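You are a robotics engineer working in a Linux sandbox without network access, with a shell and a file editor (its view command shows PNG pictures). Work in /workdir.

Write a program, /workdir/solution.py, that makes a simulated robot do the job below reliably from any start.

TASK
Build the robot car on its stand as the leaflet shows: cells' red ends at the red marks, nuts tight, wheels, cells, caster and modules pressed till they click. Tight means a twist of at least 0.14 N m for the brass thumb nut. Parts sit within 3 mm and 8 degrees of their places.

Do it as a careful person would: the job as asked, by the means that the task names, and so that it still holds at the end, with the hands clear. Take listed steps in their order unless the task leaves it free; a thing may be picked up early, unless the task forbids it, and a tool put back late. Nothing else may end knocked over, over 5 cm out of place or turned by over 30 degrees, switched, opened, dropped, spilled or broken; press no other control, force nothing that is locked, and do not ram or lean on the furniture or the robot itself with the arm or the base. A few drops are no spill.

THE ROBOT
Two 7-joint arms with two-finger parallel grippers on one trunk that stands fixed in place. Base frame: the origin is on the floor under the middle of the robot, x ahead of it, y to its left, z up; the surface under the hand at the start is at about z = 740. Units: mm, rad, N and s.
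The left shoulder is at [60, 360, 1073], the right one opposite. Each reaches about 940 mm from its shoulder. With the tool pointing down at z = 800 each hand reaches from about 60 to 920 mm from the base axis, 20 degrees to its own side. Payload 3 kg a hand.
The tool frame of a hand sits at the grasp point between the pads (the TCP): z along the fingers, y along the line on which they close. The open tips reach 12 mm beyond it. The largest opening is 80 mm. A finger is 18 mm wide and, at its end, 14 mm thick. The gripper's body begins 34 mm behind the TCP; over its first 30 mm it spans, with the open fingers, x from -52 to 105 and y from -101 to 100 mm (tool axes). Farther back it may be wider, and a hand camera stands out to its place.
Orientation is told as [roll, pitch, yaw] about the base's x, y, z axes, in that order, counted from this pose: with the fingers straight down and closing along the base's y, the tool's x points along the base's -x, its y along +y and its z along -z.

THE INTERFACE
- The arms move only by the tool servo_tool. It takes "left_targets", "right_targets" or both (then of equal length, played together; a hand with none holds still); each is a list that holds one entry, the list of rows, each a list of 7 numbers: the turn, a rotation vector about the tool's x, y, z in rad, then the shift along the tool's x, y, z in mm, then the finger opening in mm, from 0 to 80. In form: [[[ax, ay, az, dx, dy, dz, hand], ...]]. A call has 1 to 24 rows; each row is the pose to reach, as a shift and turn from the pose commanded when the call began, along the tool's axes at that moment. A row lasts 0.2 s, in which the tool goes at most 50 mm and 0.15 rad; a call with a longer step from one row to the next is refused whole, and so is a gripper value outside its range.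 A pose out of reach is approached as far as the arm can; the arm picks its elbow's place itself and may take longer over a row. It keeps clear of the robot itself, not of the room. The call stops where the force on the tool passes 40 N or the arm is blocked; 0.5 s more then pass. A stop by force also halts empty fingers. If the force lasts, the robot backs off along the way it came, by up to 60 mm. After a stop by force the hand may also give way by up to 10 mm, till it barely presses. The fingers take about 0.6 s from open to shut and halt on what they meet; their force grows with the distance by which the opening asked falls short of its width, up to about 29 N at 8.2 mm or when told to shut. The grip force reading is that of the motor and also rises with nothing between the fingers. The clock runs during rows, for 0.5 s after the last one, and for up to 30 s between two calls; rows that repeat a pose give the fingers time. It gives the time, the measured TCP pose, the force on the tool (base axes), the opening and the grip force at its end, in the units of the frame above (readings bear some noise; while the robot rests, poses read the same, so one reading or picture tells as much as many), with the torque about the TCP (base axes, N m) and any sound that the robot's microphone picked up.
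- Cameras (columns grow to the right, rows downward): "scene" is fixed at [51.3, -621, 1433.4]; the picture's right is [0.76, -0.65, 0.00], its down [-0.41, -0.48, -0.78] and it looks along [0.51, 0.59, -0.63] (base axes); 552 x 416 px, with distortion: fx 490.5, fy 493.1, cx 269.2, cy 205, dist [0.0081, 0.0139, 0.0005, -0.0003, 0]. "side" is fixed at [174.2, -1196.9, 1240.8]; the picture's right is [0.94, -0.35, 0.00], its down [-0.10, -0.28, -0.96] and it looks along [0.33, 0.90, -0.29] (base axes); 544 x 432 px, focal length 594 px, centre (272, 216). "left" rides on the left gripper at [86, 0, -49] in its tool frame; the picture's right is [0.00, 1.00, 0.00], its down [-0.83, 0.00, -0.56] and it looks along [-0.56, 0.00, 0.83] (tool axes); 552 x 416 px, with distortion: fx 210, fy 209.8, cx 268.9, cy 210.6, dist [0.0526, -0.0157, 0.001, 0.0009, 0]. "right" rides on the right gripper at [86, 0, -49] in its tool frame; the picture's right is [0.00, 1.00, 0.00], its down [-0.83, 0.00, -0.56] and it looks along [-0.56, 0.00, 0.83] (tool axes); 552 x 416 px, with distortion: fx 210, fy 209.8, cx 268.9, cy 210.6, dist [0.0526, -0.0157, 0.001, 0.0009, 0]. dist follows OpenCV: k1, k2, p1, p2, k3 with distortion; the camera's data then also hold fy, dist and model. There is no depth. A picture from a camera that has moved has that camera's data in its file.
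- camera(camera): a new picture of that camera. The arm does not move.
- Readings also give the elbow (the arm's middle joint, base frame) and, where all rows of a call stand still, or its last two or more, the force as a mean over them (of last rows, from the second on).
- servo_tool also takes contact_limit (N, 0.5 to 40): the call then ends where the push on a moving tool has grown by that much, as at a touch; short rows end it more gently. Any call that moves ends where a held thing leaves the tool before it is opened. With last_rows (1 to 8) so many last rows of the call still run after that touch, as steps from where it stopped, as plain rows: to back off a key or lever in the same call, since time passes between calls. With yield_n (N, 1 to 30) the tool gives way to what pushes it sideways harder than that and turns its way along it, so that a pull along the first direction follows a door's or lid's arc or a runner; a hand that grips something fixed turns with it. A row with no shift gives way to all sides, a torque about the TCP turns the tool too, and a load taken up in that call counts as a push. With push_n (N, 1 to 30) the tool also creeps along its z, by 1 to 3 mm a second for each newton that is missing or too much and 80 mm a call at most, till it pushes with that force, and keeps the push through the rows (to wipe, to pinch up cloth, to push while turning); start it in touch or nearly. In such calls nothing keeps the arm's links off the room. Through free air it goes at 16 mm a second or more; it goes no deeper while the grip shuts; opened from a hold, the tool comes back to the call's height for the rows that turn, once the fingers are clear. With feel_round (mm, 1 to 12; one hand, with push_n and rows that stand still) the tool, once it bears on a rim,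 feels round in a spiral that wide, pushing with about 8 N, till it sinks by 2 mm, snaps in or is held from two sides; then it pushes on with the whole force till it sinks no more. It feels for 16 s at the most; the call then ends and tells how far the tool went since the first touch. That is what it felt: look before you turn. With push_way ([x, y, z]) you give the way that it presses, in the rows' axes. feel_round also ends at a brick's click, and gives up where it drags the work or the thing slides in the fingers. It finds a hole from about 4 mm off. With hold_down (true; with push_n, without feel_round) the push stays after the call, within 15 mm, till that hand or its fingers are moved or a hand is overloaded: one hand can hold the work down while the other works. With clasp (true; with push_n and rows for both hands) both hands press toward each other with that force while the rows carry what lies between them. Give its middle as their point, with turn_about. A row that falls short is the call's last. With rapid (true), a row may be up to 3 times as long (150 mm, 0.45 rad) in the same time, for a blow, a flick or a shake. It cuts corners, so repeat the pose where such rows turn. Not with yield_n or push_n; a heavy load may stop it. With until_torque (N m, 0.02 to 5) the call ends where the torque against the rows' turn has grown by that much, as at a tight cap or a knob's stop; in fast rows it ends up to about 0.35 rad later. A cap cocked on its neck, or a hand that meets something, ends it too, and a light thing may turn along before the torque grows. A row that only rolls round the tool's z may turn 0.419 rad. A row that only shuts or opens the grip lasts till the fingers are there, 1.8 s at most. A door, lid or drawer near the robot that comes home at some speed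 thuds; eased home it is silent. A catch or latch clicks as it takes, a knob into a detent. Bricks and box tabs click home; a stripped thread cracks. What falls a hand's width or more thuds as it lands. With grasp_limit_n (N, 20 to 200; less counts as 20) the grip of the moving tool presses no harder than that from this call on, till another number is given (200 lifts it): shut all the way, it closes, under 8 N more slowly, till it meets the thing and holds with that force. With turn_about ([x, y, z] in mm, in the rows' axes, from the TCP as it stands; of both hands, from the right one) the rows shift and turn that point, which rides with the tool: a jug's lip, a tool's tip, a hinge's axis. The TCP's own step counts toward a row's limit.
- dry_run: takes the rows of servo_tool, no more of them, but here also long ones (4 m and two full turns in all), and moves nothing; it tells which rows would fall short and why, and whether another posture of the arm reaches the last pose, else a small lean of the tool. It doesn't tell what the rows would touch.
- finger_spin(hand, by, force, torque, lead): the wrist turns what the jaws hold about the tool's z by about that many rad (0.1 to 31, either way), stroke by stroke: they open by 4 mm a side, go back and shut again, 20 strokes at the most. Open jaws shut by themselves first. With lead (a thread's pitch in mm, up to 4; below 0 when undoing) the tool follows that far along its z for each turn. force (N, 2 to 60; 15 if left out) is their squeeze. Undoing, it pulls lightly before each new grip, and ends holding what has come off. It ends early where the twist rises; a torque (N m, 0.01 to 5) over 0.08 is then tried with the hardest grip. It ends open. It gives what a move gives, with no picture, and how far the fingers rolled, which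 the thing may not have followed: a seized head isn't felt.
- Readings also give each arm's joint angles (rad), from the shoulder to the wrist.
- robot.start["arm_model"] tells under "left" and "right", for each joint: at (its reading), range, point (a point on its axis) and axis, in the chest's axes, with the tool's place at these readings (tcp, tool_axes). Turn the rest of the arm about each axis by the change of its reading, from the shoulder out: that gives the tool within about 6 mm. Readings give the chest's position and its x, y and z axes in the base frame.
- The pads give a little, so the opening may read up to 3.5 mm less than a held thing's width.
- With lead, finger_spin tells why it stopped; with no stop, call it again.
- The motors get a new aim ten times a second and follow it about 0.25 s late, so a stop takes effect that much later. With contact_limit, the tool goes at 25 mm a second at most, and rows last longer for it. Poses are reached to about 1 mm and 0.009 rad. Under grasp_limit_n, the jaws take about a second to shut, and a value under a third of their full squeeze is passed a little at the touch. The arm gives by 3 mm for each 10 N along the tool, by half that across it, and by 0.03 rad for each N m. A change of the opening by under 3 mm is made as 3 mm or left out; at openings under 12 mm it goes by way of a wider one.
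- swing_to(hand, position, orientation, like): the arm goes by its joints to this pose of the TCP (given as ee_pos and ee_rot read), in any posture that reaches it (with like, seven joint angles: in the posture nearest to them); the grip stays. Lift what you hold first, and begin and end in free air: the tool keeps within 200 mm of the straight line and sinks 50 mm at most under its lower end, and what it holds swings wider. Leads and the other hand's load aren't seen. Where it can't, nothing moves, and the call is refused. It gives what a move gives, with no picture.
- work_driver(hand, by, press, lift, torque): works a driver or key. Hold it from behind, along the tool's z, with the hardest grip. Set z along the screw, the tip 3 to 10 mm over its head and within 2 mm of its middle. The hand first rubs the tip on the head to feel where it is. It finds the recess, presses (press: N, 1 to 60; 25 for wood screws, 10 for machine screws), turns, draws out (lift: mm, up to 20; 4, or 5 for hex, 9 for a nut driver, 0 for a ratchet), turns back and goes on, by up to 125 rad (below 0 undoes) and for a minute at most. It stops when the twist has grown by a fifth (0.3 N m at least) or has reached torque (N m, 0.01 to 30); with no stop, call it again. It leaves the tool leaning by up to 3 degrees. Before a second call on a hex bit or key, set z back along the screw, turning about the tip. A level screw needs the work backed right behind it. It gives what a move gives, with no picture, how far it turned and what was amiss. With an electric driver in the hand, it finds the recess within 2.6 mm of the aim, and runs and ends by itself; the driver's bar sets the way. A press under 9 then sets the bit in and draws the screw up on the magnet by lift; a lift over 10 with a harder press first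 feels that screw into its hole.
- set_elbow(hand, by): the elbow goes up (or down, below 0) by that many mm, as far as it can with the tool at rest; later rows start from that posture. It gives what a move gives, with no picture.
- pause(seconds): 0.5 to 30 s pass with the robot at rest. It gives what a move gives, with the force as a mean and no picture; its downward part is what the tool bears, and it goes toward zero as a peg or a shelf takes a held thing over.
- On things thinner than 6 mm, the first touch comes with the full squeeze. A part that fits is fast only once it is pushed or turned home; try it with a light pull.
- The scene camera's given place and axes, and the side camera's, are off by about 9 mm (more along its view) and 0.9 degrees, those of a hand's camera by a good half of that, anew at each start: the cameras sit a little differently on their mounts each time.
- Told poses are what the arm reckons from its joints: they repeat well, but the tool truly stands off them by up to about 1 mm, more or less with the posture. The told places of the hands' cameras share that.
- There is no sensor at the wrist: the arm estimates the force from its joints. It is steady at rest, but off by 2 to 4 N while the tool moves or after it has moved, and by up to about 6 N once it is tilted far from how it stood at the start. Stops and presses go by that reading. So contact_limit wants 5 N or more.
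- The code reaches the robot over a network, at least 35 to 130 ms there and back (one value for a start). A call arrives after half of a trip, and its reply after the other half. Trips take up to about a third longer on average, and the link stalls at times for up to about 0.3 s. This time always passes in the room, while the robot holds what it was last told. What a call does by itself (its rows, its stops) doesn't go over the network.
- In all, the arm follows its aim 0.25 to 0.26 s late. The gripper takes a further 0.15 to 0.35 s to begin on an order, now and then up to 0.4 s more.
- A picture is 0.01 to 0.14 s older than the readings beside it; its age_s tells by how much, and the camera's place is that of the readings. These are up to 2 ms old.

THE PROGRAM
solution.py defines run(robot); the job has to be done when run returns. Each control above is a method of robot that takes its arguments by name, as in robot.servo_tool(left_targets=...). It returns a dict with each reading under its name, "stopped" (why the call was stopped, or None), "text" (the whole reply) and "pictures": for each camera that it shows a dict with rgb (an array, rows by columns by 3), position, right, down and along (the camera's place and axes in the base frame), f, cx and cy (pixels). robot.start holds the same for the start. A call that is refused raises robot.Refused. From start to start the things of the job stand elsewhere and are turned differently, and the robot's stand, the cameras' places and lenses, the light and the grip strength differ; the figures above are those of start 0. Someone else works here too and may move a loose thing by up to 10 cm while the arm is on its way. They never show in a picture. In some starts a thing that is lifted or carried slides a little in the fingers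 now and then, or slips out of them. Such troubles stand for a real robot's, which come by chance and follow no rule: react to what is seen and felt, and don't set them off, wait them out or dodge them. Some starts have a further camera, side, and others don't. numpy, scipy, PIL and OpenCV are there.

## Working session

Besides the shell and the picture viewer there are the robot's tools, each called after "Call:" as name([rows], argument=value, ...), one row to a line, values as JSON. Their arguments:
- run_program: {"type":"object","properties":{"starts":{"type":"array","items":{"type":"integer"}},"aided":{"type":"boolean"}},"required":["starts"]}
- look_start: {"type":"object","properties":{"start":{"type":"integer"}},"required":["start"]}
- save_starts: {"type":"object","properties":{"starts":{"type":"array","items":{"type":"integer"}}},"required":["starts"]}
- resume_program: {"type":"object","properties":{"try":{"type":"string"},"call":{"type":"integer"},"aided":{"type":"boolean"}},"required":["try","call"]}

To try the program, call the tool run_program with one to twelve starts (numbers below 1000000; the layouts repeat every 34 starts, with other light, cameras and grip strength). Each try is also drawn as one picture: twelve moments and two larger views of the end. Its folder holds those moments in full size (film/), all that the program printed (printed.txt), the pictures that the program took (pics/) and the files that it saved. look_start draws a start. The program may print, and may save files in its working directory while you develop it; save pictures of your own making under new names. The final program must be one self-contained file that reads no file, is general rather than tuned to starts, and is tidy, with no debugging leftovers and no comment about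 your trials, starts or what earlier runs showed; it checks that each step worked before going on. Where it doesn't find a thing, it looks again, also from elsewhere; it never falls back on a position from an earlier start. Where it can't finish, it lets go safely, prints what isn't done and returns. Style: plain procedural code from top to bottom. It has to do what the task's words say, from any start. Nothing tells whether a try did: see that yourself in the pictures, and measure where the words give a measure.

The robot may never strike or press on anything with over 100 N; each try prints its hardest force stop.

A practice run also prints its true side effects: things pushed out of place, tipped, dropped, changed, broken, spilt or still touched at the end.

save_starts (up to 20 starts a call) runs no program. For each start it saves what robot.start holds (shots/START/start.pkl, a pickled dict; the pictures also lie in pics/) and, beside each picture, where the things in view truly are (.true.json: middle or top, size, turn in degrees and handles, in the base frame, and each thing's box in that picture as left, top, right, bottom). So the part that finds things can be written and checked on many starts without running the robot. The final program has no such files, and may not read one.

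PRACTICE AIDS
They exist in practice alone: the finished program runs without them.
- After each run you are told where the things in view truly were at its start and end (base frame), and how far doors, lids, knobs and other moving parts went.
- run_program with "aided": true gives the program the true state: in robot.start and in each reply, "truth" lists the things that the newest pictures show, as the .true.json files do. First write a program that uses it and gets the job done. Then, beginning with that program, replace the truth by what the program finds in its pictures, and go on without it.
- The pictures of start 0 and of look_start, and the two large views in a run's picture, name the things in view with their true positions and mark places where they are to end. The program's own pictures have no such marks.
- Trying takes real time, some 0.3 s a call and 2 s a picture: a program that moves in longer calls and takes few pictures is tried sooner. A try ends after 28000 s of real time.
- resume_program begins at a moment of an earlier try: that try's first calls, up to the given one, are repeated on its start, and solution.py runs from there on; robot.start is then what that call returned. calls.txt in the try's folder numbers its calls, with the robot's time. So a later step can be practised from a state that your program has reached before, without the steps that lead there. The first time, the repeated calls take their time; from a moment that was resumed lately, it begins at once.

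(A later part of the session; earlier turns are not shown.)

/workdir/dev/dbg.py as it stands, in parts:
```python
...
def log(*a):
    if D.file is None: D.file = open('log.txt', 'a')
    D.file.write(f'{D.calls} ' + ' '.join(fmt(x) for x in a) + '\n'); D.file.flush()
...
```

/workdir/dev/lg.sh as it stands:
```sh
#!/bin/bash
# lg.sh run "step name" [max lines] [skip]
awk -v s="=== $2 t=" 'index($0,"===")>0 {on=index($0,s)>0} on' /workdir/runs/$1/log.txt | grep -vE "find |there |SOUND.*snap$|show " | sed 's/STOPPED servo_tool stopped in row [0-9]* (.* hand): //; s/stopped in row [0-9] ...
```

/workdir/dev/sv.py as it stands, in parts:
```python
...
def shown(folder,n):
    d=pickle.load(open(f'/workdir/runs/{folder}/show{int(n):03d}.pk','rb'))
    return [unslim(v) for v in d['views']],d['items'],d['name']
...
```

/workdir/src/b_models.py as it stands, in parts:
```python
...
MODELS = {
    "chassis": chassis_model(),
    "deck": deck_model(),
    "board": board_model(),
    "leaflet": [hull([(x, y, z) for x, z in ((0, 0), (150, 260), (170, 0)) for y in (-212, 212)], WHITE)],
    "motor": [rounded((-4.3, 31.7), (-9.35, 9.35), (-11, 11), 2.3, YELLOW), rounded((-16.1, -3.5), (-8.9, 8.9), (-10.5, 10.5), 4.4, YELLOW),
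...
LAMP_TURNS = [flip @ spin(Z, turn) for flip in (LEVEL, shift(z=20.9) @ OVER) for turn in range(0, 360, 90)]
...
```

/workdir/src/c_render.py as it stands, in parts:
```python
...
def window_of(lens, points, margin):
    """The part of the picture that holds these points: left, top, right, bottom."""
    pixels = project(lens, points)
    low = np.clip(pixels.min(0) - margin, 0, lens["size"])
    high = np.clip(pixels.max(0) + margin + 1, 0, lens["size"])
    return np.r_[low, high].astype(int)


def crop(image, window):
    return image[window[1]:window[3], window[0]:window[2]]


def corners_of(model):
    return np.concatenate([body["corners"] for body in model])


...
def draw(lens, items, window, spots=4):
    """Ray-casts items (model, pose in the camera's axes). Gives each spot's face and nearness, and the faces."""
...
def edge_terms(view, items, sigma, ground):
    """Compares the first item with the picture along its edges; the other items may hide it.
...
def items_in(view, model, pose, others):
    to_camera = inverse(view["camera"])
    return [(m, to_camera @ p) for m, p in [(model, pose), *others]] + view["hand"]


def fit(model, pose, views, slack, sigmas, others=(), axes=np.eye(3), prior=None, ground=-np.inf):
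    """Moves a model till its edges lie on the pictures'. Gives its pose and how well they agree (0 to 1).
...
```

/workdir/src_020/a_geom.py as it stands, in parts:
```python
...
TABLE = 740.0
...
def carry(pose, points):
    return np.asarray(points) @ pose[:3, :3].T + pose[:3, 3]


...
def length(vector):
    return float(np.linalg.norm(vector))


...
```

Call:
run_program(starts=[34,36,37,39,41,43,44,45,46,47])

```text
start 34: the program ran to its end; ended at 2201 s after 1281 calls; force stops 0; side effects: none; picture: runs/021_start34/film.png
truly, at the start (base frame, mm): gear motor middle [508.0, 394.0, 751.0], turned -29.0 degrees; gear motor middle [622.0, -168.0, 751.0], turned 16.0 degrees; upper deck middle [671.0, 167.0, 762.0], turned -92.0 degrees; lithium cell middle [651.0, 302.0, 757.0], turned -120.0 degrees; lithium cell middle [486.0, 182.0, 749.0], turned -47.0 degrees; ball caster middle [709.0, 360.0, 754.0], turned -132.0 degrees; car wheel middle [618.0, 413.0, 750.0], turned -81.0 degrees; car wheel middle [756.0, -125.0, 750.0], turned 114.0 degrees; brass thumb nut middle [706.0, -212.0, 747.0], turned -146.0 degrees; brass thumb nut middle [781.0, -239.0, 747.0], turned -72.0 degrees; car controller middle [680.0, -401.0, 747.0], turned 130.0 degrees; steering servo middle [531.0, -298.0, 747.0], turned -123.0 degrees; headlamp middle [476.0, -17.0, 746.0], turned 101.0 degrees; headlamp middle [872.0, -323.0, 746.0], turned -173.0 degrees; car buzzer middle [479.0, -348.0, 747.0], turned -18.0 degrees; radio module middle [863.0, -267.0, 744.0], turned 8.0 degrees
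truly, at the end (base frame, mm): gear motor middle [687.0, 27.0, 778.0], turned 0.0 degrees; gear motor middle [688.0, -66.0, 778.0], turned 0.0 degrees; upper deck middle [652.0, -20.0, 794.0], turned -90.0 degrees; lithium cell middle [683.0, -32.0, 776.0], turned -90.0 degrees; lithium cell middle [683.0, -7.0, 776.0], turned -89.0 degrees; ball caster middle [589.0, -20.0, 767.0], turned -136.0 degrees; car wheel middle [709.0, -84.0, 777.0], turned 1.0 degrees; car wheel middle [708.0, 45.0, 777.0], turned -176.0 degrees; brass thumb nut middle [626.0, -20.0, 801.0], turned -152.0 degrees; brass thumb nut middle [726.0, -19.0, 801.0], turned 46.0 degrees; car controller middle [676.0, -20.0, 801.0], turned -90.0 degrees; steering servo middle [597.0, -20.0, 811.0], turned -90.0 degrees; headlamp middle [574.0, 0.0, 805.0], turned -90.0 degrees; headlamp middle [574.0, -40.0, 805.0], turned -89.0 degrees; car buzzer middle [673.0, -60.0, 804.0], turned 90.0 degrees; radio module middle [673.0, 20.0, 811.0], turned 90.0 degrees
The car is built.

start 36: the program ran to its end; ended at 1907 s after 1121 calls; force stops 0; side effects: none; picture: runs/021_start36/film.png
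truly, at the start (base frame, mm): gear motor middle [610.0, 334.0, 751.0], turned 26.0 degrees; gear motor middle [480.0, -109.0, 751.0], turned 35.0 degrees; upper deck middle [632.0, 88.0, 762.0], turned -79.0 degrees; lithium cell middle [457.0, 287.0, 749.0], turned 42.0 degrees; lithium cell middle [585.0, 191.0, 757.0], turned 60.0 degrees; ball caster middle [634.0, 285.0, 754.0], turned 177.0 degrees; car wheel middle [577.0, 413.0, 750.0], turned 90.0 degrees; car wheel middle [690.0, -164.0, 750.0], turned -35.0 degrees; brass thumb nut middle [792.0, -142.0, 747.0], turned 122.0 degrees; brass thumb nut middle [777.0, -221.0, 747.0], turned -146.0 degrees; car controller middle [783.0, -64.0, 747.0], turned -15.0 degrees; steering servo middle [674.0, -460.0, 747.0], turned -22.0 degrees; headlamp middle [711.0, -261.0, 746.0], turned -100.0 degrees; headlamp middle [785.0, -296.0, 746.0], turned -43.0 degrees; car buzzer middle [542.0, -506.0, 747.0], turned -45.0 degrees; radio module middle [692.0, -388.0, 744.0], turned 115.0 degrees
truly, at the end (base frame, mm): gear motor middle [688.0, -23.0, 778.0], turned 0.0 degrees; gear motor middle [688.0, -116.0, 778.0], turned 0.0 degrees; upper deck middle [651.0, -69.0, 794.0], turned -90.0 degrees; lithium cell middle [682.0, -82.0, 776.0], turned -90.0 degrees; lithium cell middle [682.0, -57.0, 776.0], turned -90.0 degrees; ball caster middle [588.0, -70.0, 767.0], turned -63.0 degrees; car wheel middle [709.0, -134.0, 777.0], turned 6.0 degrees; car wheel middle [708.0, -5.0, 777.0], turned 6.0 degrees; brass thumb nut middle [625.0, -70.0, 801.0], turned -102.0 degrees; brass thumb nut middle [725.0, -69.0, 801.0], turned 41.0 degrees; car controller middle [675.0, -69.0, 801.0], turned -90.0 degrees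; steering servo middle [596.0, -70.0, 811.0], turned -90.0 degrees; headlamp middle [573.0, -50.0, 805.0], turned -90.0 degrees; headlamp middle [573.0, -90.0, 805.0], turned -89.0 degrees; car buzzer middle [672.0, -109.0, 804.0], turned 89.0 degrees; radio module middle [672.0, -29.0, 811.0], turned 90.0 degrees
The car is built.

start 37: the program ran to its end; ended at 1980 s after 1140 calls; force stops 0; side effects: none; picture: runs/021_start37/film.png
truly, at the start (base frame, mm): gear motor middle [539.0, 467.0, 751.0], turned -33.0 degrees; gear motor middle [669.0, -163.0, 751.0], turned -22.0 degrees; upper deck middle [676.0, 202.0, 762.0], turned -112.0 degrees; lithium cell middle [679.0, 316.0, 755.0], turned 78.0 degrees; lithium cell middle [453.0, 170.0, 749.0], turned 19.0 degrees; ball caster middle [757.0, 326.0, 760.0], turned -22.0 degrees; car wheel middle [708.0, 474.0, 750.0], turned 175.0 degrees; car wheel middle [681.0, -55.0, 750.0], turned 178.0 degrees; brass thumb nut middle [777.0, 36.0, 747.0], turned 32.0 degrees; brass thumb nut middle [800.0, -39.0, 747.0], turned 141.0 degrees; car controller middle [528.0, -61.0, 747.0], turned -90.0 degrees; steering servo middle [806.0, -259.0, 747.0], turned 53.0 degrees; headlamp middle [742.0, -53.0, 746.0], turned 6.0 degrees; headlamp middle [708.0, -267.0, 746.0], turned 60.0 degrees; car buzzer middle [676.0, -314.0, 747.0], turned -94.0 degrees; radio module middle [764.0, -133.0, 744.0], turned -71.0 degrees
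truly, at the end (base frame, mm): gear motor middle [684.0, 57.0, 790.0], turned 12.0 degrees; gear motor middle [687.0, -22.0, 778.0], turned -5.0 degrees; upper deck middle [676.0, 202.0, 762.0], turned -112.0 degrees; lithium cell middle [684.0, 12.0, 778.0], turned 88.0 degrees; lithium cell middle [687.0, 37.0, 780.0], turned -95.0 degrees; ball caster middle [592.0, 34.0, 771.0], turned -108.0 degrees; car wheel middle [708.0, 474.0, 750.0], turned 175.0 degrees; car wheel middle [414.0, 242.0, 750.0], turned 159.0 degrees; brass thumb nut middle [777.0, 36.0, 747.0], turned 32.0 degrees; brass thumb nut middle [800.0, -39.0, 747.0], turned 141.0 degrees; car controller middle [528.0, -61.0, 747.0], turned -90.0 degrees; steering servo middle [806.0, -259.0, 747.0], turned 53.0 degrees; headlamp middle [742.0, -53.0, 746.0], turned 6.0 degrees; headlamp middle [708.0, -267.0, 746.0], turned 60.0 degrees; car buzzer middle [676.0, -314.0, 747.0], turned -94.0 degrees; radio module middle [764.0, -133.0, 744.0], turned -71.0 degrees
Stopped: the left wheel can't be fitted.
Not fitted: left wheel, right wheel, deck, front nut, rear nut, servo, controller, radio, buzzer, left lamp, right lamp, driver, sonar.

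start 39: the program ran to its end; ended at 1897 s after 1069 calls; force stops 0; side effects: none; picture: runs/021_start39/film.png
truly, at the start (base frame, mm): gear motor middle [589.0, 326.0, 751.0], turned 17.0 degrees; gear motor middle [553.0, -253.0, 751.0], turned -3.0 degrees; upper deck middle [679.0, 96.0, 762.0], turned -92.0 degrees; lithium cell middle [506.0, 237.0, 749.0], turned 10.0 degrees; lithium cell middle [683.0, 180.0, 756.0], turned 107.0 degrees; ball caster middle [745.0, 204.0, 765.0], turned -92.0 degrees; car wheel middle [754.0, 384.0, 750.0], turned -170.0 degrees; car wheel middle [660.0, -264.0, 750.0], turned -124.0 degrees; brass thumb nut middle [695.0, -159.0, 747.0], turned 48.0 degrees; brass thumb nut middle [696.0, -390.0, 747.0], turned 152.0 degrees; car controller middle [358.0, -358.0, 747.0], turned -12.0 degrees; steering servo middle [431.0, -298.0, 747.0], turned -43.0 degrees; headlamp middle [577.0, -169.0, 746.0], turned 2.0 degrees; headlamp middle [486.0, -380.0, 746.0], turned -99.0 degrees; car buzzer middle [765.0, -417.0, 747.0], turned -174.0 degrees; radio module middle [785.0, -303.0, 744.0], turned -30.0 degrees
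truly, at the end (base frame, mm): gear motor middle [688.0, -23.0, 778.0], turned 0.0 degrees; gear motor middle [687.0, -116.0, 778.0], turned 0.0 degrees; upper deck middle [651.0, -70.0, 794.0], turned -90.0 degrees; lithium cell middle [682.0, -82.0, 777.0], turned -89.0 degrees; lithium cell middle [683.0, -57.0, 777.0], turned -91.0 degrees; ball caster middle [588.0, -69.0, 767.0], turned -121.0 degrees; car wheel middle [708.0, -134.0, 777.0], turned -79.0 degrees; car wheel middle [709.0, -5.0, 777.0], turned -179.0 degrees; brass thumb nut middle [625.0, -69.0, 801.0], turned -158.0 degrees; brass thumb nut middle [725.0, -70.0, 801.0], turned 159.0 degrees; car controller middle [675.0, -70.0, 801.0], turned -91.0 degrees; steering servo middle [596.0, -70.0, 811.0], turned -90.0 degrees; headlamp middle [548.0, -175.0, 746.0], turned -4.0 degrees; headlamp middle [486.0, -380.0, 746.0], turned -99.0 degrees; car buzzer middle [672.0, -110.0, 804.0], turned 90.0 degrees; radio module middle [672.0, -30.0, 811.0], turned 90.0 degrees
Stopped: the left lamp can't be fitted.
Not fitted: left lamp, right lamp, driver, sonar.

start 41: the program ran to its end; ended at 2169 s after 1185 calls; force stops 1, the hardest at 42 N; side effects: none; picture: runs/021_start41/film.png
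truly, at the start (base frame, mm): gear motor middle [644.0, 439.0, 751.0], turned -14.0 degrees; gear motor middle [602.0, -66.0, 751.0], turned -16.0 degrees; upper deck middle [666.0, 243.0, 762.0], turned -95.0 degrees; lithium cell middle [598.0, 358.0, 756.0], turned 39.0 degrees; lithium cell middle [456.0, 338.0, 749.0], turned 127.0 degrees; ball caster middle [710.0, 349.0, 760.0], turned -61.0 degrees; car wheel middle [540.0, 523.0, 750.0], turned -133.0 degrees; car wheel middle [689.0, -130.0, 750.0], turned -71.0 degrees; brass thumb nut middle [772.0, -11.0, 747.0], turned -119.0 degrees; brass thumb nut middle [800.0, -180.0, 747.0], turned -169.0 degrees; car controller middle [553.0, -256.0, 747.0], turned -47.0 degrees; steering servo middle [443.0, 5.0, 747.0], turned 175.0 degrees; headlamp middle [506.0, -371.0, 746.0], turned -150.0 degrees; headlamp middle [626.0, -295.0, 746.0], turned 104.0 degrees; car buzzer middle [743.0, -56.0, 747.0], turned -121.0 degrees; radio module middle [855.0, -282.0, 744.0], turned 65.0 degrees
truly, at the end (base frame, mm): gear motor middle [569.0, 229.0, 768.0], turned 81.0 degrees; gear motor middle [660.0, 215.0, 759.0], turned 81.0 degrees; upper deck middle [644.0, 373.0, 761.0], turned -95.0 degrees; lithium cell middle [601.0, 219.0, 758.0], turned -9.0 degrees; lithium cell middle [626.0, 215.0, 757.0], turned -10.0 degrees; ball caster middle [600.0, 124.0, 757.0], turned -37.0 degrees; car wheel middle [469.0, 169.0, 750.0], turned 10.0 degrees; car wheel middle [555.0, 253.0, 770.0], turned 87.0 degrees; brass thumb nut middle [772.0, -11.0, 747.0], turned -119.0 degrees; brass thumb nut middle [800.0, -180.0, 747.0], turned -169.0 degrees; car controller middle [553.0, -256.0, 747.0], turned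 -47.0 degrees; steering servo middle [443.0, 5.0, 747.0], turned 175.0 degrees; headlamp middle [506.0, -371.0, 746.0], turned -150.0 degrees; headlamp middle [626.0, -295.0, 746.0], turned 104.0 degrees; car buzzer middle [743.0, -56.0, 747.0], turned -121.0 degrees; radio module middle [855.0, -282.0, 744.0], turned 65.0 degrees
Stopped: the right wheel can't be fitted.
Not fitted: right wheel, deck, front nut, rear nut, servo, controller, radio, buzzer, left lamp, right lamp, driver, sonar.

start 43: the program ran to its end; ended at 2142 s after 1258 calls; force stops 0; side effects: none; picture: runs/021_start43/film.png
truly, at the start (base frame, mm): gear motor middle [569.0, 477.0, 751.0], turned 14.0 degrees; gear motor middle [702.0, -139.0, 751.0], turned -3.0 degrees; upper deck middle [658.0, 258.0, 762.0], turned -100.0 degrees; lithium cell middle [549.0, 434.0, 749.0], turned 125.0 degrees; lithium cell middle [692.0, 346.0, 755.0], turned -54.0 degrees; ball caster middle [745.0, 387.0, 760.0], turned 107.0 degrees; car wheel middle [720.0, 490.0, 750.0], turned 169.0 degrees; car wheel middle [733.0, -44.0, 750.0], turned 95.0 degrees; brass thumb nut middle [817.0, -8.0, 747.0], turned -119.0 degrees; brass thumb nut middle [834.0, -56.0, 747.0], turned -117.0 degrees; car controller middle [497.0, -120.0, 747.0], turned -164.0 degrees; steering servo middle [663.0, -61.0, 747.0], turned 140.0 degrees; headlamp middle [599.0, -152.0, 746.0], turned -148.0 degrees; headlamp middle [590.0, -220.0, 746.0], turned 79.0 degrees; car buzzer middle [670.0, -260.0, 747.0], turned -122.0 degrees; radio module middle [907.0, -177.0, 744.0], turned -80.0 degrees
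truly, at the end (base frame, mm): gear motor middle [738.0, 128.0, 778.0], turned 0.0 degrees; gear motor middle [738.0, 34.0, 778.0], turned 0.0 degrees; upper deck middle [703.0, 81.0, 794.0], turned -90.0 degrees; lithium cell middle [734.0, 68.0, 776.0], turned 91.0 degrees; lithium cell middle [734.0, 94.0, 776.0], turned 90.0 degrees; ball caster middle [640.0, 81.0, 767.0], turned 90.0 degrees; car wheel middle [759.0, 16.0, 777.0], turned -4.0 degrees; car wheel middle [759.0, 146.0, 777.0], turned -177.0 degrees; brass thumb nut middle [677.0, 81.0, 801.0], turned -140.0 degrees; brass thumb nut middle [777.0, 81.0, 801.0], turned -133.0 degrees; car controller middle [727.0, 81.0, 801.0], turned -90.0 degrees; steering servo middle [648.0, 81.0, 811.0], turned -91.0 degrees; headlamp middle [625.0, -135.0, 746.0], turned -156.0 degrees; headlamp middle [590.0, -220.0, 746.0], turned 79.0 degrees; car buzzer middle [723.0, 41.0, 804.0], turned 0.0 degrees; radio module middle [724.0, 121.0, 811.0], turned -91.0 degrees
Stopped: the left lamp can't be fitted.
Not fitted: left lamp, right lamp, driver, sonar.

start 44: the program ran to its end; ended at 6294 s after 2551 calls; force stops 0; side effects: none; picture: runs/021_start44/film.png
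truly, at the start (base frame, mm): gear motor middle [565.0, 379.0, 751.0], turned 14.0 degrees; gear motor middle [556.0, -150.0, 751.0], turned -25.0 degrees; upper deck middle [708.0, 162.0, 762.0], turned -86.0 degrees; lithium cell middle [496.0, 323.0, 749.0], turned -172.0 degrees; lithium cell middle [657.0, 242.0, 755.0], turned -86.0 degrees; ball caster middle [738.0, 296.0, 760.0], turned 117.0 degrees; car wheel middle [667.0, 499.0, 750.0], turned 78.0 degrees; car wheel middle [673.0, -164.0, 750.0], turned -105.0 degrees; brass thumb nut middle [786.0, -177.0, 747.0], turned -38.0 degrees; brass thumb nut middle [782.0, -322.0, 747.0], turned -138.0 degrees; car controller middle [588.0, -311.0, 747.0], turned 28.0 degrees; steering servo middle [420.0, -290.0, 747.0], turned 120.0 degrees; headlamp middle [764.0, -258.0, 746.0], turned -110.0 degrees; headlamp middle [390.0, -408.0, 746.0], turned 52.0 degrees; car buzzer middle [776.0, -100.0, 747.0], turned -62.0 degrees; radio module middle [824.0, -446.0, 744.0], turned 26.0 degrees
truly, at the end (base frame, mm): gear motor middle [687.0, -68.0, 778.0], turned -1.0 degrees; gear motor middle [688.0, 25.0, 778.0], turned -1.0 degrees; upper deck middle [663.0, 89.0, 777.0], turned -68.0 degrees; lithium cell middle [683.0, -34.0, 776.0], turned -91.0 degrees; lithium cell middle [683.0, -9.0, 776.0], turned 90.0 degrees; ball caster middle [589.0, -20.0, 767.0], turned 89.0 degrees; car wheel middle [708.0, -87.0, 777.0], turned 163.0 degrees; car wheel middle [710.0, 43.0, 777.0], turned 0.0 degrees; brass thumb nut middle [786.0, -177.0, 747.0], turned -38.0 degrees; brass thumb nut middle [782.0, -322.0, 747.0], turned -138.0 degrees; car controller middle [588.0, -311.0, 747.0], turned 28.0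 degrees; steering servo middle [420.0, -290.0, 747.0], turned 120.0 degrees; headlamp middle [764.0, -258.0, 746.0], turned -110.0 degrees; headlamp middle [390.0, -408.0, 746.0], turned 52.0 degrees; car buzzer middle [417.0, -75.0, 747.0], turned 138.0 degrees; radio module middle [824.0, -446.0, 744.0], turned 26.0 degrees
Stopped: the deck can't be fitted.
Not fitted: deck, front nut, rear nut, servo, controller, radio, buzzer, left lamp, right lamp, driver, sonar.

start 45: the program ran to its end; ended at 482 s after 323 calls; force stops 0; side effects: none; picture: runs/021_start45/film.png
truly, at the start (base frame, mm): gear motor middle [589.0, 349.0, 751.0], turned 7.0 degrees; gear motor middle [585.0, -223.0, 751.0], turned -7.0 degrees; upper deck middle [636.0, 95.0, 762.0], turned -107.0 degrees; lithium cell middle [599.0, 259.0, 755.0], turned -20.0 degrees; lithium cell middle [617.0, 188.0, 755.0], turned -107.0 degrees; ball caster middle [713.0, 219.0, 760.0], turned 59.0 degrees; car wheel middle [748.0, 393.0, 750.0], turned 23.0 degrees; car wheel middle [585.0, -339.0, 750.0], turned 171.0 degrees; brass thumb nut middle [713.0, -224.0, 747.0], turned -116.0 degrees; brass thumb nut middle [770.0, -224.0, 747.0], turned -63.0 degrees; car controller middle [477.0, -221.0, 747.0], turned 52.0 degrees; steering servo middle [837.0, -377.0, 747.0], turned 144.0 degrees; headlamp middle [775.0, -175.0, 746.0], turned -103.0 degrees; headlamp middle [660.0, -176.0, 746.0], turned -32.0 degrees; car buzzer middle [790.0, -32.0, 747.0], turned 60.0 degrees; radio module middle [895.0, -493.0, 744.0], turned -94.0 degrees
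truly, at the end (base frame, mm): gear motor middle [689.0, -24.0, 778.0], turned 0.0 degrees; gear motor middle [689.0, -117.0, 778.0], turned 0.0 degrees; upper deck middle [636.0, 95.0, 762.0], turned -107.0 degrees; lithium cell middle [684.0, -83.0, 776.0], turned 90.0 degrees; lithium cell middle [684.0, -58.0, 776.0], turned -90.0 degrees; ball caster middle [590.0, -71.0, 767.0], turned 109.0 degrees; car wheel middle [748.0, 393.0, 750.0], turned 23.0 degrees; car wheel middle [415.0, 192.0, 769.0], turned -120.0 degrees; brass thumb nut middle [713.0, -224.0, 747.0], turned -116.0 degrees; brass thumb nut middle [770.0, -224.0, 747.0], turned -63.0 degrees; car controller middle [477.0, -221.0, 747.0], turned 52.0 degrees; steering servo middle [837.0, -377.0, 747.0], turned 144.0 degrees; headlamp middle [775.0, -175.0, 746.0], turned -103.0 degrees; headlamp middle [660.0, -176.0, 746.0], turned -32.0 degrees; car buzzer middle [400.0, 44.0, 747.0], turned 179.0 degrees; radio module middle [895.0, -493.0, 744.0], turned -94.0 degrees
Stopped: the left wheel can't be fitted.
The right arm stays where it is: no clear way for the arm.
Not fitted: left wheel, right wheel, deck, front nut, rear nut, servo, controller, radio, buzzer, left lamp, right lamp, driver, sonar.

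start 46: the program ran to its end; ended at 2196 s after 1311 calls; force stops 0; side effects: none; picture: runs/021_start46/film.png
truly, at the start (base frame, mm): gear motor middle [522.0, 292.0, 751.0], turned 18.0 degrees; gear motor middle [659.0, -244.0, 751.0], turned -6.0 degrees; upper deck middle [701.0, 185.0, 762.0], turned -88.0 degrees; lithium cell middle [621.0, 280.0, 755.0], turned -59.0 degrees; lithium cell middle [441.0, 124.0, 749.0], turned 156.0 degrees; ball caster middle [652.0, 419.0, 754.0], turned -88.0 degrees; car wheel middle [725.0, 403.0, 750.0], turned -78.0 degrees; car wheel middle [704.0, -108.0, 750.0], turned -150.0 degrees; brass thumb nut middle [777.0, -179.0, 747.0], turned -158.0 degrees; brass thumb nut middle [753.0, -238.0, 747.0], turned 104.0 degrees; car controller middle [663.0, -533.0, 747.0], turned -178.0 degrees; steering servo middle [526.0, -283.0, 747.0], turned -153.0 degrees; headlamp middle [722.0, -429.0, 746.0], turned -155.0 degrees; headlamp middle [548.0, -374.0, 746.0], turned 91.0 degrees; car buzzer middle [659.0, -307.0, 747.0], turned 140.0 degrees; radio module middle [616.0, -181.0, 744.0], turned 101.0 degrees
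truly, at the end (base frame, mm): gear motor middle [688.0, 26.0, 778.0], turned 0.0 degrees; gear motor middle [688.0, -67.0, 778.0], turned 0.0 degrees; upper deck middle [651.0, -21.0, 794.0], turned -90.0 degrees; lithium cell middle [682.0, -33.0, 777.0], turned -88.0 degrees; lithium cell middle [682.0, -8.0, 776.0], turned 90.0 degrees; ball caster middle [588.0, -21.0, 767.0], turned -121.0 degrees; car wheel middle [708.0, 45.0, 777.0], turned 0.0 degrees; car wheel middle [709.0, -85.0, 777.0], turned 0.0 degrees; brass thumb nut middle [625.0, -21.0, 801.0], turned 26.0 degrees; brass thumb nut middle [725.0, -20.0, 801.0], turned -55.0 degrees; car controller middle [675.0, -20.0, 801.0], turned -90.0 degrees; steering servo middle [596.0, -21.0, 811.0], turned 91.0 degrees; headlamp middle [573.0, -41.0, 805.0], turned -90.0 degrees; headlamp middle [573.0, -1.0, 805.0], turned -90.0 degrees; car buzzer middle [672.0, -61.0, 804.0], turned -89.0 degrees; radio module middle [672.0, 19.0, 811.0], turned -90.0 degrees
The car is built.

start 47: the program ran to its end; ended at 2066 s after 1231 calls; force stops 0; side effects: none; picture: runs/021_start47/film.png
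truly, at the start (base frame, mm): gear motor middle [596.0, 369.0, 751.0], turned 36.0 degrees; gear motor middle [580.0, -254.0, 751.0], turned -17.0 degrees; upper deck middle [731.0, 88.0, 762.0], turned -95.0 degrees; lithium cell middle [545.0, 189.0, 749.0], turned 155.0 degrees; lithium cell middle [693.0, 175.0, 755.0], turned -95.0 degrees; ball caster middle [732.0, 214.0, 760.0], turned -29.0 degrees; car wheel middle [827.0, 384.0, 750.0], turned 67.0 degrees; car wheel middle [699.0, -351.0, 750.0], turned -105.0 degrees; brass thumb nut middle [850.0, -219.0, 747.0], turned -120.0 degrees; brass thumb nut middle [744.0, -213.0, 747.0], turned -129.0 degrees; car controller middle [558.0, -97.0, 747.0], turned -64.0 degrees; steering servo middle [840.0, -154.0, 747.0], turned -101.0 degrees; headlamp middle [814.0, -394.0, 746.0], turned -51.0 degrees; headlamp middle [787.0, -223.0, 746.0], turned 140.0 degrees; car buzzer middle [823.0, -60.0, 747.0], turned 75.0 degrees; radio module middle [807.0, -334.0, 744.0], turned 75.0 degrees
truly, at the end (base frame, mm): gear motor middle [738.0, -24.0, 778.0], turned 0.0 degrees; gear motor middle [737.0, -117.0, 778.0], turned 0.0 degrees; upper deck middle [702.0, -71.0, 794.0], turned -90.0 degrees; lithium cell middle [732.0, -83.0, 776.0], turned -90.0 degrees; lithium cell middle [733.0, -58.0, 776.0], turned -90.0 degrees; ball caster middle [639.0, -70.0, 767.0], turned -133.0 degrees; car wheel middle [758.0, -135.0, 777.0], turned 2.0 degrees; car wheel middle [759.0, -6.0, 777.0], turned 176.0 degrees; brass thumb nut middle [776.0, -71.0, 801.0], turned -134.0 degrees; brass thumb nut middle [676.0, -70.0, 801.0], turned 75.0 degrees; car controller middle [726.0, -71.0, 801.0], turned -90.0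 degrees; steering servo middle [647.0, -71.0, 811.0], turned -90.0 degrees; headlamp middle [477.0, -88.0, 746.0], turned 147.0 degrees; headlamp middle [623.0, -51.0, 805.0], turned -90.0 degrees; car buzzer middle [723.0, -111.0, 804.0], turned -90.0 degrees; radio module middle [723.0, -31.0, 811.0], turned -90.0 degrees
Stopped: the right lamp can't be fitted.
Not fitted: right lamp, driver, sonar.
```

```bash
cd /workdir; for s in 34 36 37 39 41 43 44 45 46 47; do echo "--- $s $(tail -1 runs/021_start$s/log.txt)"; awk '/===/{n=$3" "$4; sub(/ t=.*/,"",n)} /SETBACK|NO PLAN|REFUSED/{ $1=""; print n":"$0}' runs/021_start$s/log.txt | cut -c1-90 | uniq -c | head -24; done
```

```text
--- 34 1281 END t=2201 cpu=166 real=3080
      1 left motor: SETBACK it lies otherwise than thought
      1 sonar: SETBACK it would not go in
--- 36 1121 END t=1907 cpu=149 real=2653
      1 radio: SETBACK it lies otherwise than thought
--- 37 1140 END t=1980 cpu=155 real=3102
      6 left wheel: SETBACK it would not go in
      1 left wheel: SETBACK it slipped out of the fingers
      2 left wheel: SETBACK it would not go in
--- 39 1069 END t=1897 cpu=134 real=2499
      1 servo: SETBACK it is not where it was
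      1 radio: SETBACK it slipped out of the fingers
      4 left lamp: SETBACK the fingers did not take it as planned
      1 left lamp: SETBACK it lies otherwise than thought
      3 left lamp: SETBACK the fingers did not take it as planned
      1 left lamp: SETBACK it lies otherwise than thought
      3 left lamp: SETBACK the fingers did not take it as planned
--- 41 1185 END t=2169 cpu=185 real=3105
      1 right motor: SETBACK it lies otherwise than thought
      6 right wheel: SETBACK it would not go in
      2 right wheel: SETBACK it has slid in the fingers
      1 right wheel: SETBACK it is not where it was
      2 right wheel: SETBACK the fingers met something
--- 43 1256 END t=2142 cpu=173 real=2869
      1 caster: SETBACK it has slid in the fingers
      1 caster: REFUSED swing_to it found no way there; nothing moved
      1 deck: SETBACK it slipped out of the fingers
      1 deck: SETBACK the fingers did not take it as planned
      1 radio: REFUSED swing_to it found no way there; nothing moved
      1 buzzer: SETBACK it lies otherwise than thought
      3 left lamp: SETBACK the fingers did not take it as planned
      1 left lamp: SETBACK it lies otherwise than thought
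      8 left lamp: SETBACK the fingers did not take it as planned
--- 44 2551 END t=6294 cpu=3031 real=8738
      1 left cell: SETBACK it slipped out of the fingers
      1 left motor: SETBACK it slipped out of the fingers
      1 right motor: SETBACK it slipped out of the fingers
      1 right motor: SETBACK the fingers did not take it as planned
      1 deck: SETBACK it slipped out of the fingers
     11 deck: SETBACK it is not where it was
--- 45 322 END t=482 cpu=77 real=717
      1 prepare: SETBACK it is not where it was
      1 caster: REFUSED swing_to it found no way there; nothing moved
     11 left wheel: SETBACK no clear way for the arm
--- 46 1311 END t=2196 cpu=179 real=2977
      1 caster: SETBACK it lies otherwise than thought
      3 left cell: SETBACK it slipped out of the fingers
      1 front nut: SETBACK it is not where it was
      1 radio: SETBACK it slipped out of the fingers
--- 47 1231 END t=2066 cpu=177 real=2789
      1 prepare: SETBACK it is not where it was
      1 buzzer: SETBACK no clear way for the arm
      1 buzzer: SETBACK it has slid in the fingers
      2 right lamp: SETBACK the fingers did not take it as planned
      1 right lamp: SETBACK it lies otherwise than thought
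      2 right lamp: SETBACK the fingers did not take it as planned
      1 right lamp: SETBACK the fingers met something
      1 right lamp: SETBACK the fingers did not take it as planned
      1 right lamp: SETBACK the fingers met something
      3 right lamp: SETBACK the fingers did not take it as planned
```

```bash
cd /workdir; dev/lg.sh 021_start39 "left lamp" 34; echo; dev/lg.sh 021_start47 "right lamp" 30; grep -n "show" runs/021_start39/log.txt | awk -F'[: ]' '$2>=915' | head -5
```

```text
860 === left lamp t=1573 cpu=107 real=2183
868 closely (9.2 8.4 8.9 9.5 8.8 9.5 8.8 8.4)
875 closely (9.8 9.8 8.6 8.9 9.8 8.8 8.6 9.4)
882 closely (9.9 9.9 8.7 8.9 9.9 8.8 8.6 9.7)
882 PLAN set right  lean 32>-53 w 11.9 cost 13 (571.8 -159.3 745.5) (416.9 -71.7 740.4)
893 found [1.0 -0.4 0 | 0.4 -1.0 -0.8]
895 hover [0.8 -0.5 -0.1 | -0.2 -0.5 -0.8]
897 down [0.5 -0.1 -0.9 | 0.2 0.1 0.2] (0.4 -1.9 -1.7)
898 shut 16.40 11.90 [0.4 0 -0.8 | 0.2 0.1 0.2] (0.6 -1.9 -1.7)
899 SETBACK the fingers did not take it as planned
900 PLAN set right  lean -49>36 w 11.9 cost 13 (572.2 -159.0 746.4) (418.3 -73.1 740.4)
907 found [-0.5 2.5 0.4 | 1.3 0.3 0]
909 hover [-0.7 2.6 0.2 | 0.8 0.4 0]
911 down [1.2 0.7 -0.7 | -0.3 0.1 -0.2] (0.8 -2.5 4.7)
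912 shut 16.60 11.90 [1.1 0.3 -0.7 | -0.3 0.2 -0.2] (1.5 -0.9 3.5)
913 SETBACK the fingers did not take it as planned
914 PLAN set left  lean -10>11 w 11.9 cost 9 (569.7 -159.7 745.6) (409.6 -65.7 745.9)
924 found [-0.1 2.4 -0.4 | -3.1 -0.9 -0.1]
926 hover [-0.2 2.2 -0.3 | -3.3 -0.8 -0.1]
928 down [-0.3 -1.0 0.4 | -0.2 0.1 0.1] (-0.1 -1.2 0.2)
929 shut 16.40 11.90 [-0.3 -1.0 0.3 | -0.1 0.1 -0.4] (-1.3 -1.2 0.4)
930 SETBACK the fingers did not take it as planned
931 PLAN set right  lean 27>-53 w 11.9 cost 16 (567.4 -159.9 745.5) (417.4 -70.8 741.0)
941 found [0 3.1 -0.4 | 1.2 1.2 -0.1]
943 hover [0.2 3.0 -0.3 | 0.5 0.6 -0.2]
945 down [-0.1 0.1 0 | 0.2 -0.1 0.1] (0.4 -3.6 -1.3)
946 shut 16.60 11.90 [-0.1 0.1 0 | 0.1 -0.1 0.1] (0.2 -3.7 -1.6)
947 SETBACK the fingers did not take it as planned
948 PLAN set right  lean -0>-21 w 11.9 cost 8 (564.4 -160 745.7) (424.3 -69.6 745.9)
955 found [-0.4 3.2 -0.8 | -0.7 -0.5 -2.4]
955 SETBACK it lies otherwise than thought
956 PLAN set right  lean -3>-21 w 11.9 cost 9 (561.1 -159.7 745.3) (424.3 -69.6 745.9)
962 found [0.3 0 0 | 0 0.3 1.0]
964 hover [0.5 0 0 | -0.1 0.2 1.1]

1026 === right lamp t=1770 cpu=154 real=2487
1034 closely (9.4 8.3 8.9 9.5 8.8 9.5 8.8 8.3)
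1040 closely (9.6 8.7 8.5 9.2 9.6 9.6 8.5 8.7)
1046 closely (9.7 9.7 8.6 8.7 9.6 8.6 8.6 9.3)
1046 PLAN set right  lean 32>-52 w 11.9 cost 10 (819.1 -384.9 746.2) (461.9 -71.7 740.4)
1053 found [0.8 0.7 -0.5 | 0.8 -1.7 -3.8]
1055 hover [0.8 0.7 -0.5 | 0.8 -1.2 -3.6]
1057 down [-1.0 0.7 -1.2 | 0.2 0 -0.1] (1.1 -0.7 1.9)
1058 shut 16.60 11.90 [-1.0 0.7 -1.2 | 0.2 0 -0.1] (1.3 -0.7 1.6)
1059 SETBACK the fingers did not take it as planned
1060 PLAN set right  lean -49>36 w 11.9 cost 11 (819.0 -384.1 747.0) (463.3 -73.1 740.4)
1067 found [-1.1 2.3 -0.7 | -0.7 1.1 2.6]
1069 hover [-1.1 2.3 -0.6 | -1.0 1.1 2.6]
1071 down [0.9 0.3 -1.3 | -0.3 0.2 0.1] (3.0 -1.9 3.8)
1072 shut 16.60 11.90 [0.9 0.9 -1.3 | -0.1 0.1 0.1] (2.5 -2.4 5.7)
1073 SETBACK the fingers did not take it as planned
1074 PLAN set right  lean -0>-20 w 11.9 cost 5 (817.6 -382.1 746.0) (469.3 -69.6 745.9)
1081 found [0.1 3.1 1.2 | -0.4 -1.7 -10.5]
1081 SETBACK it lies otherwise than thought
1082 PLAN set right  lean -2>-2 w 20.9 cost 6 (814.5 -380.9 746.1) (457.2 -85.0 751.5)
1089 found [-0.1 -0.9 0.3 | -0.8 1.5 10.6]
1091 hover [-0.1 -0.8 0.3 | -0.5 1.4 10.3]
1093 down [0.1 -0.3 -0.4 | -0.1 -0.1 0.2] (0.4 -1.3 1.2)
1094 shut 20.20 20.90 [0.1 -0.3 -0.4 | -0.1 -0.1 0.2] (0.4 -1.4 -0.1)
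1096 first 0.54 [-0.2 -0.1 -0.8 | 0.3 -7.1 -0.2]
1100 load 0.61 px 0.39 [-0.7 -0.1 0.4 | 0 0 -0.1] tight 0.55 [-0.1 -0.5 -0.7 | 0.3 0.6 -0.3]
1102 set (0 -0.6 -0.5) (0.6 -0.3 0.6)
1106 laid [457.2 -85.6 751.1 | -75.5 -72.6 -84.8]
1106 rests [460.2 -89.3 745.9 | -81.6 -60.4 -81.6] loose True
1106 PLAN set left  lean 32>-52 w 11.9 cost 13 (460.2 -89.3 745.9) (456.7 -76.9 740.4)
555:926 show 94
564:943 show 95
571:955 show 96
578:964 show 97
587:978 show 98
```

```bash
cd /workdir; awk '$1>=860 && $1<=895 && /show/' runs/021_start39/log.txt; awk '$1>=1026 && $1<=1056 && /show/' runs/021_start47/log.txt; cd dev; export OMP_NUM_THREADS=1 OPENBLAS_NUM_THREADS=1; python sv.py 021_start39 91 92 -z 4 -m 12; cp ../v/s.png ../v/s1.png;  python sv.py 021_start39 91 92 -z 4 -m 12 -raw; python -c "
import cv2,numpy as np
a,b=cv2.imread('../v/s1.png'),cv2.imread('../v/s.png');cv2.imwrite('../v/s.png',np.vstack([a,b]))"
```

```text
868 show 89
875 show 90
882 show 91
895 show 92
1034 show 104
1040 show 105
1046 show 106
1055 show 107
```

View /workdir/v/s.png

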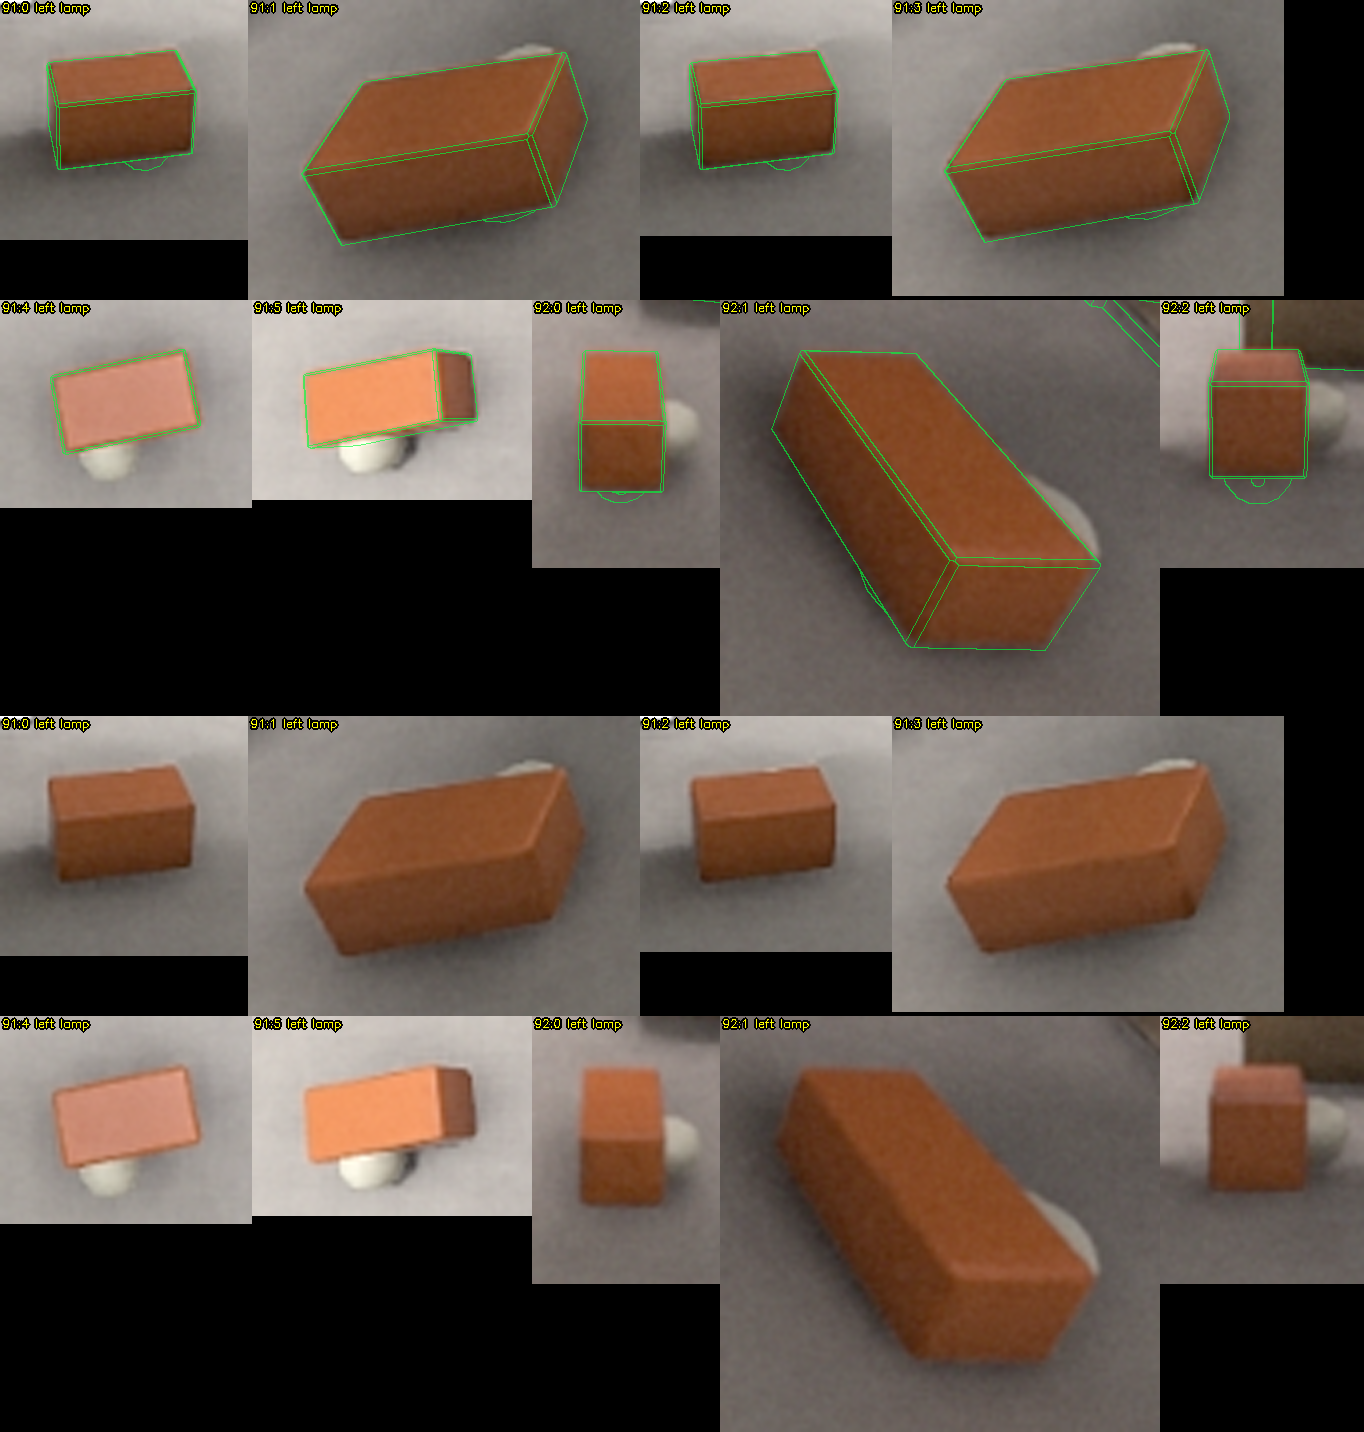

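```bash
cd /workdir; cat > dev/t43.py <<'E'
from sv import *
def bulb_evidence(pose, views, others):
    body, bulb = MODELS["lamp"][:1], MODELS["lamp"][1:]
    total = []
    for view in views:
        agreeing = edge_terms(view, items_in(view, bulb, pose, [(body, pose), *others]), 1, -np.inf)[2]
        total.append(agreeing * length((view["camera"] - pose)[:3, 3]) / view["lens"]["matrix"][0, 0])
    return np.mean(total)
for f in sorted(glob.glob('/workdir/runs/021_start*/log.txt')):
    L=open(f).read().split('\n');folder=f.split('/')[3]
    for i,l in enumerate(L):
        if ' closely ' in l and len(l.split())>5 and 'closely' not in ' '.join(L[i+1:i+5]).replace(l,'') or ' closely ' in l and len(l.split())>5 and 0:
            n=int(L[i+1].split()[-1]);vs,items,name=shown(folder,n);pose=items[0][1]
            for sel in (vs[-2:],vs):
                base=fit(MODELS['lamp'][:1],pose,sel,(2,2,2,2,2,4),(1.5,1.2,1,1))[0]
                ev=np.array([bulb_evidence(base@t,sel,[]) if carry(base@t,(-10,0,14.45))[2]>TABLE-1 else -1 for t in LAMP_TURNS])
                print(folder[4:],n,name,len(sel),ev.round(0).astype(int),'z',carry(base,(0,0,10.45))[2].round(1))
                if len(vs)==2:break
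E
cd dev; export OMP_NUM_THREADS=1 OPENBLAS_NUM_THREADS=1; python t43.py
```

```text
start34 86 left lamp 2 [ 56 125  36  -1  17  -1  42 124] z 746.2
start34 86 left lamp 6 [ 53 124  37  -1  18  -1  41 126] z 746.3
start34 97 right lamp 2 [ 61 120  27  -1  26  -1  26 125] z 745.7
start36 85 left lamp 2 [ 58 126  36  -1  26  -1  36 136] z 746.9
start36 85 left lamp 6 [ 82 109  29  -1  33  -1  27 115] z 746.9
start36 95 right lamp 2 [ 60 121  44  -1  21  -1  45 128] z 747.2
start36 95 right lamp 6 [30 96 66 -1 15 -1 63 92] z 746.9
start39 91 left lamp 2 [ -1  57 118  42  -1  38 121  24] z 745.3
start39 91 left lamp 6 [-1 24 73 69 -1 62 80 13] z 745.4
start43 97 left lamp 2 [ -1  57 115  36  -1  33 111  35] z 745.1
start43 97 left lamp 6 [-1 35 75 30 -1 39 66 25] z 745.5
start46 102 left lamp 2 [ 67 131  37  -1  19  -1  38 128] z 745.9
start46 102 left lamp 6 [ 86 109  27  -1  22  -1  25 104] z 746.0
start46 112 right lamp 2 [ 72 116  40  -1  26  -1  40 136] z 744.6
start47 93 left lamp 2 [ 49 126  12  -1  40  -1  17 130] z 745.2
start47 93 left lamp 6 [103  91  14  -1  49  -1  19 102] z 746.6
start47 106 right lamp 2 [ -1  58 111  39  -1  38 118  26] z 746.4
start47 106 right lamp 6 [-1 38 97 64 -1 54 89 16] z 746.3
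```

```bash
cd /workdir; cat > dev/t43.py <<'E'
from sv import *
def parts(view,pose):
    items=items_in(view,MODELS['lamp'][1:],pose,[(MODELS['lamp'][:1],pose)])
    window=window_of(view['lens'],carry(items[0][1],corners_of(MODELS['lamp'])),14)
    d=draw(view['lens'],items,window,1);own=d['owners'][d['label'][0]]
    rgb=np.log(crop(view['rgb'],window)+3);c=np.dstack([rgb[...,0]-rgb[...,1],rgb[...,1]-rgb[...,2],rgb.mean(2)])
    return own,c
er=lambda m:cv2.erode(m.astype(np.uint8),np.ones((3,3),np.uint8))>0
for f in sorted(glob.glob('/workdir/runs/021_start*/log.txt')):
    L=open(f).read().split('\n');folder=f.split('/')[3]
    for i,l in enumerate(L):
        if ' closely ' in l and len(l.split())>5 and 'closely' not in ' '.join(L[i+1:i+5]).replace(l,''):
            n=int(L[i+1].split()[-1]);vs,items,name=shown(folder,n);pose=items[0][1]
            base=fit(MODELS['lamp'][:1],pose,vs,(2,2,2,2,2,4),(1.5,1.2,1,1))[0]
            for k in ((1,7) if carry(base@LAMP_TURNS[0],(-10,0,14.45))[2]>TABLE else (2,6)):
                out=[]
                for v in vs[-2:]:
                    own,c=parts(v,base@LAMP_TURNS[k]);m=er(own==0)
                    if m.sum()>5: out.append(np.r_[m.sum()/100,np.median(c[m],0)-np.median(c[own==-1],0)])
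                print(folder[4:],n,k,*[o.round(2) for o in out])
E
cd dev; export OMP_NUM_THREADS=1 OPENBLAS_NUM_THREADS=1; python t43.py
```

```text
start34 86 1 [ 1.56  0.44  0.19 -0.22] [ 1.61  0.51  0.53 -0.32]
start34 86 7 [ 1.57  0.46  0.2  -0.27] [ 1.54  0.49  0.49 -0.29]
start34 97 1 [ 1.52  0.5   0.26 -0.04] [ 1.56  0.67  0.7  -0.35]
start34 97 7 [ 1.49  0.53  0.3  -0.1 ] [ 1.58  0.67  0.71 -0.36]
start36 85 1 [ 1.29  0.6   0.39 -0.08] [ 2.11  0.57  0.39 -0.2 ]
start36 85 7 [ 1.28  0.6   0.39 -0.05] [ 2.01  0.55  0.35 -0.2 ]
start36 95 1 [ 1.33  0.48  0.23 -0.03] [ 1.4   0.63  0.57 -0.3 ]
start36 95 7 [ 1.34  0.49  0.25 -0.06] [ 1.37  0.62  0.54 -0.27]
start39 91 2 [ 1.31  0.48  0.21 -0.13] [ 1.38  0.61  0.55 -0.31]
start39 91 6 [ 1.31  0.47  0.2  -0.1 ] [ 1.32  0.59  0.52 -0.28]
start43 97 2 [1.19 0.42 0.2  0.01] [ 1.31  0.6   0.43 -0.28]
start43 97 6 [ 1.19  0.48  0.25 -0.18] [ 1.28  0.58  0.4  -0.25]
start46 102 1 [ 1.81  0.36  0.27 -0.11] [ 1.95  0.41  0.45 -0.3 ]
start46 102 7 [ 1.78  0.45  0.35 -0.2 ] [ 1.94  0.41  0.46 -0.31]
start46 112 1 [ 1.41  0.49  0.34 -0.09] [ 1.85  0.5   0.45 -0.21]
start46 112 7 [ 1.47  0.49  0.35 -0.08] [ 1.8   0.5   0.44 -0.2 ]
start47 93 1 [ 1.45  0.55  0.34 -0.22] [ 1.56  0.63  0.58 -0.33]
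start47 93 7 [ 1.44  0.54  0.33 -0.19] [ 1.46  0.6   0.52 -0.29]
start47 106 2 [ 1.44  0.53  0.3  -0.1 ] [ 1.24  0.66  0.6  -0.19]
start47 106 6 [ 1.42  0.52  0.29 -0.07] [ 1.19  0.64  0.54 -0.07]
```

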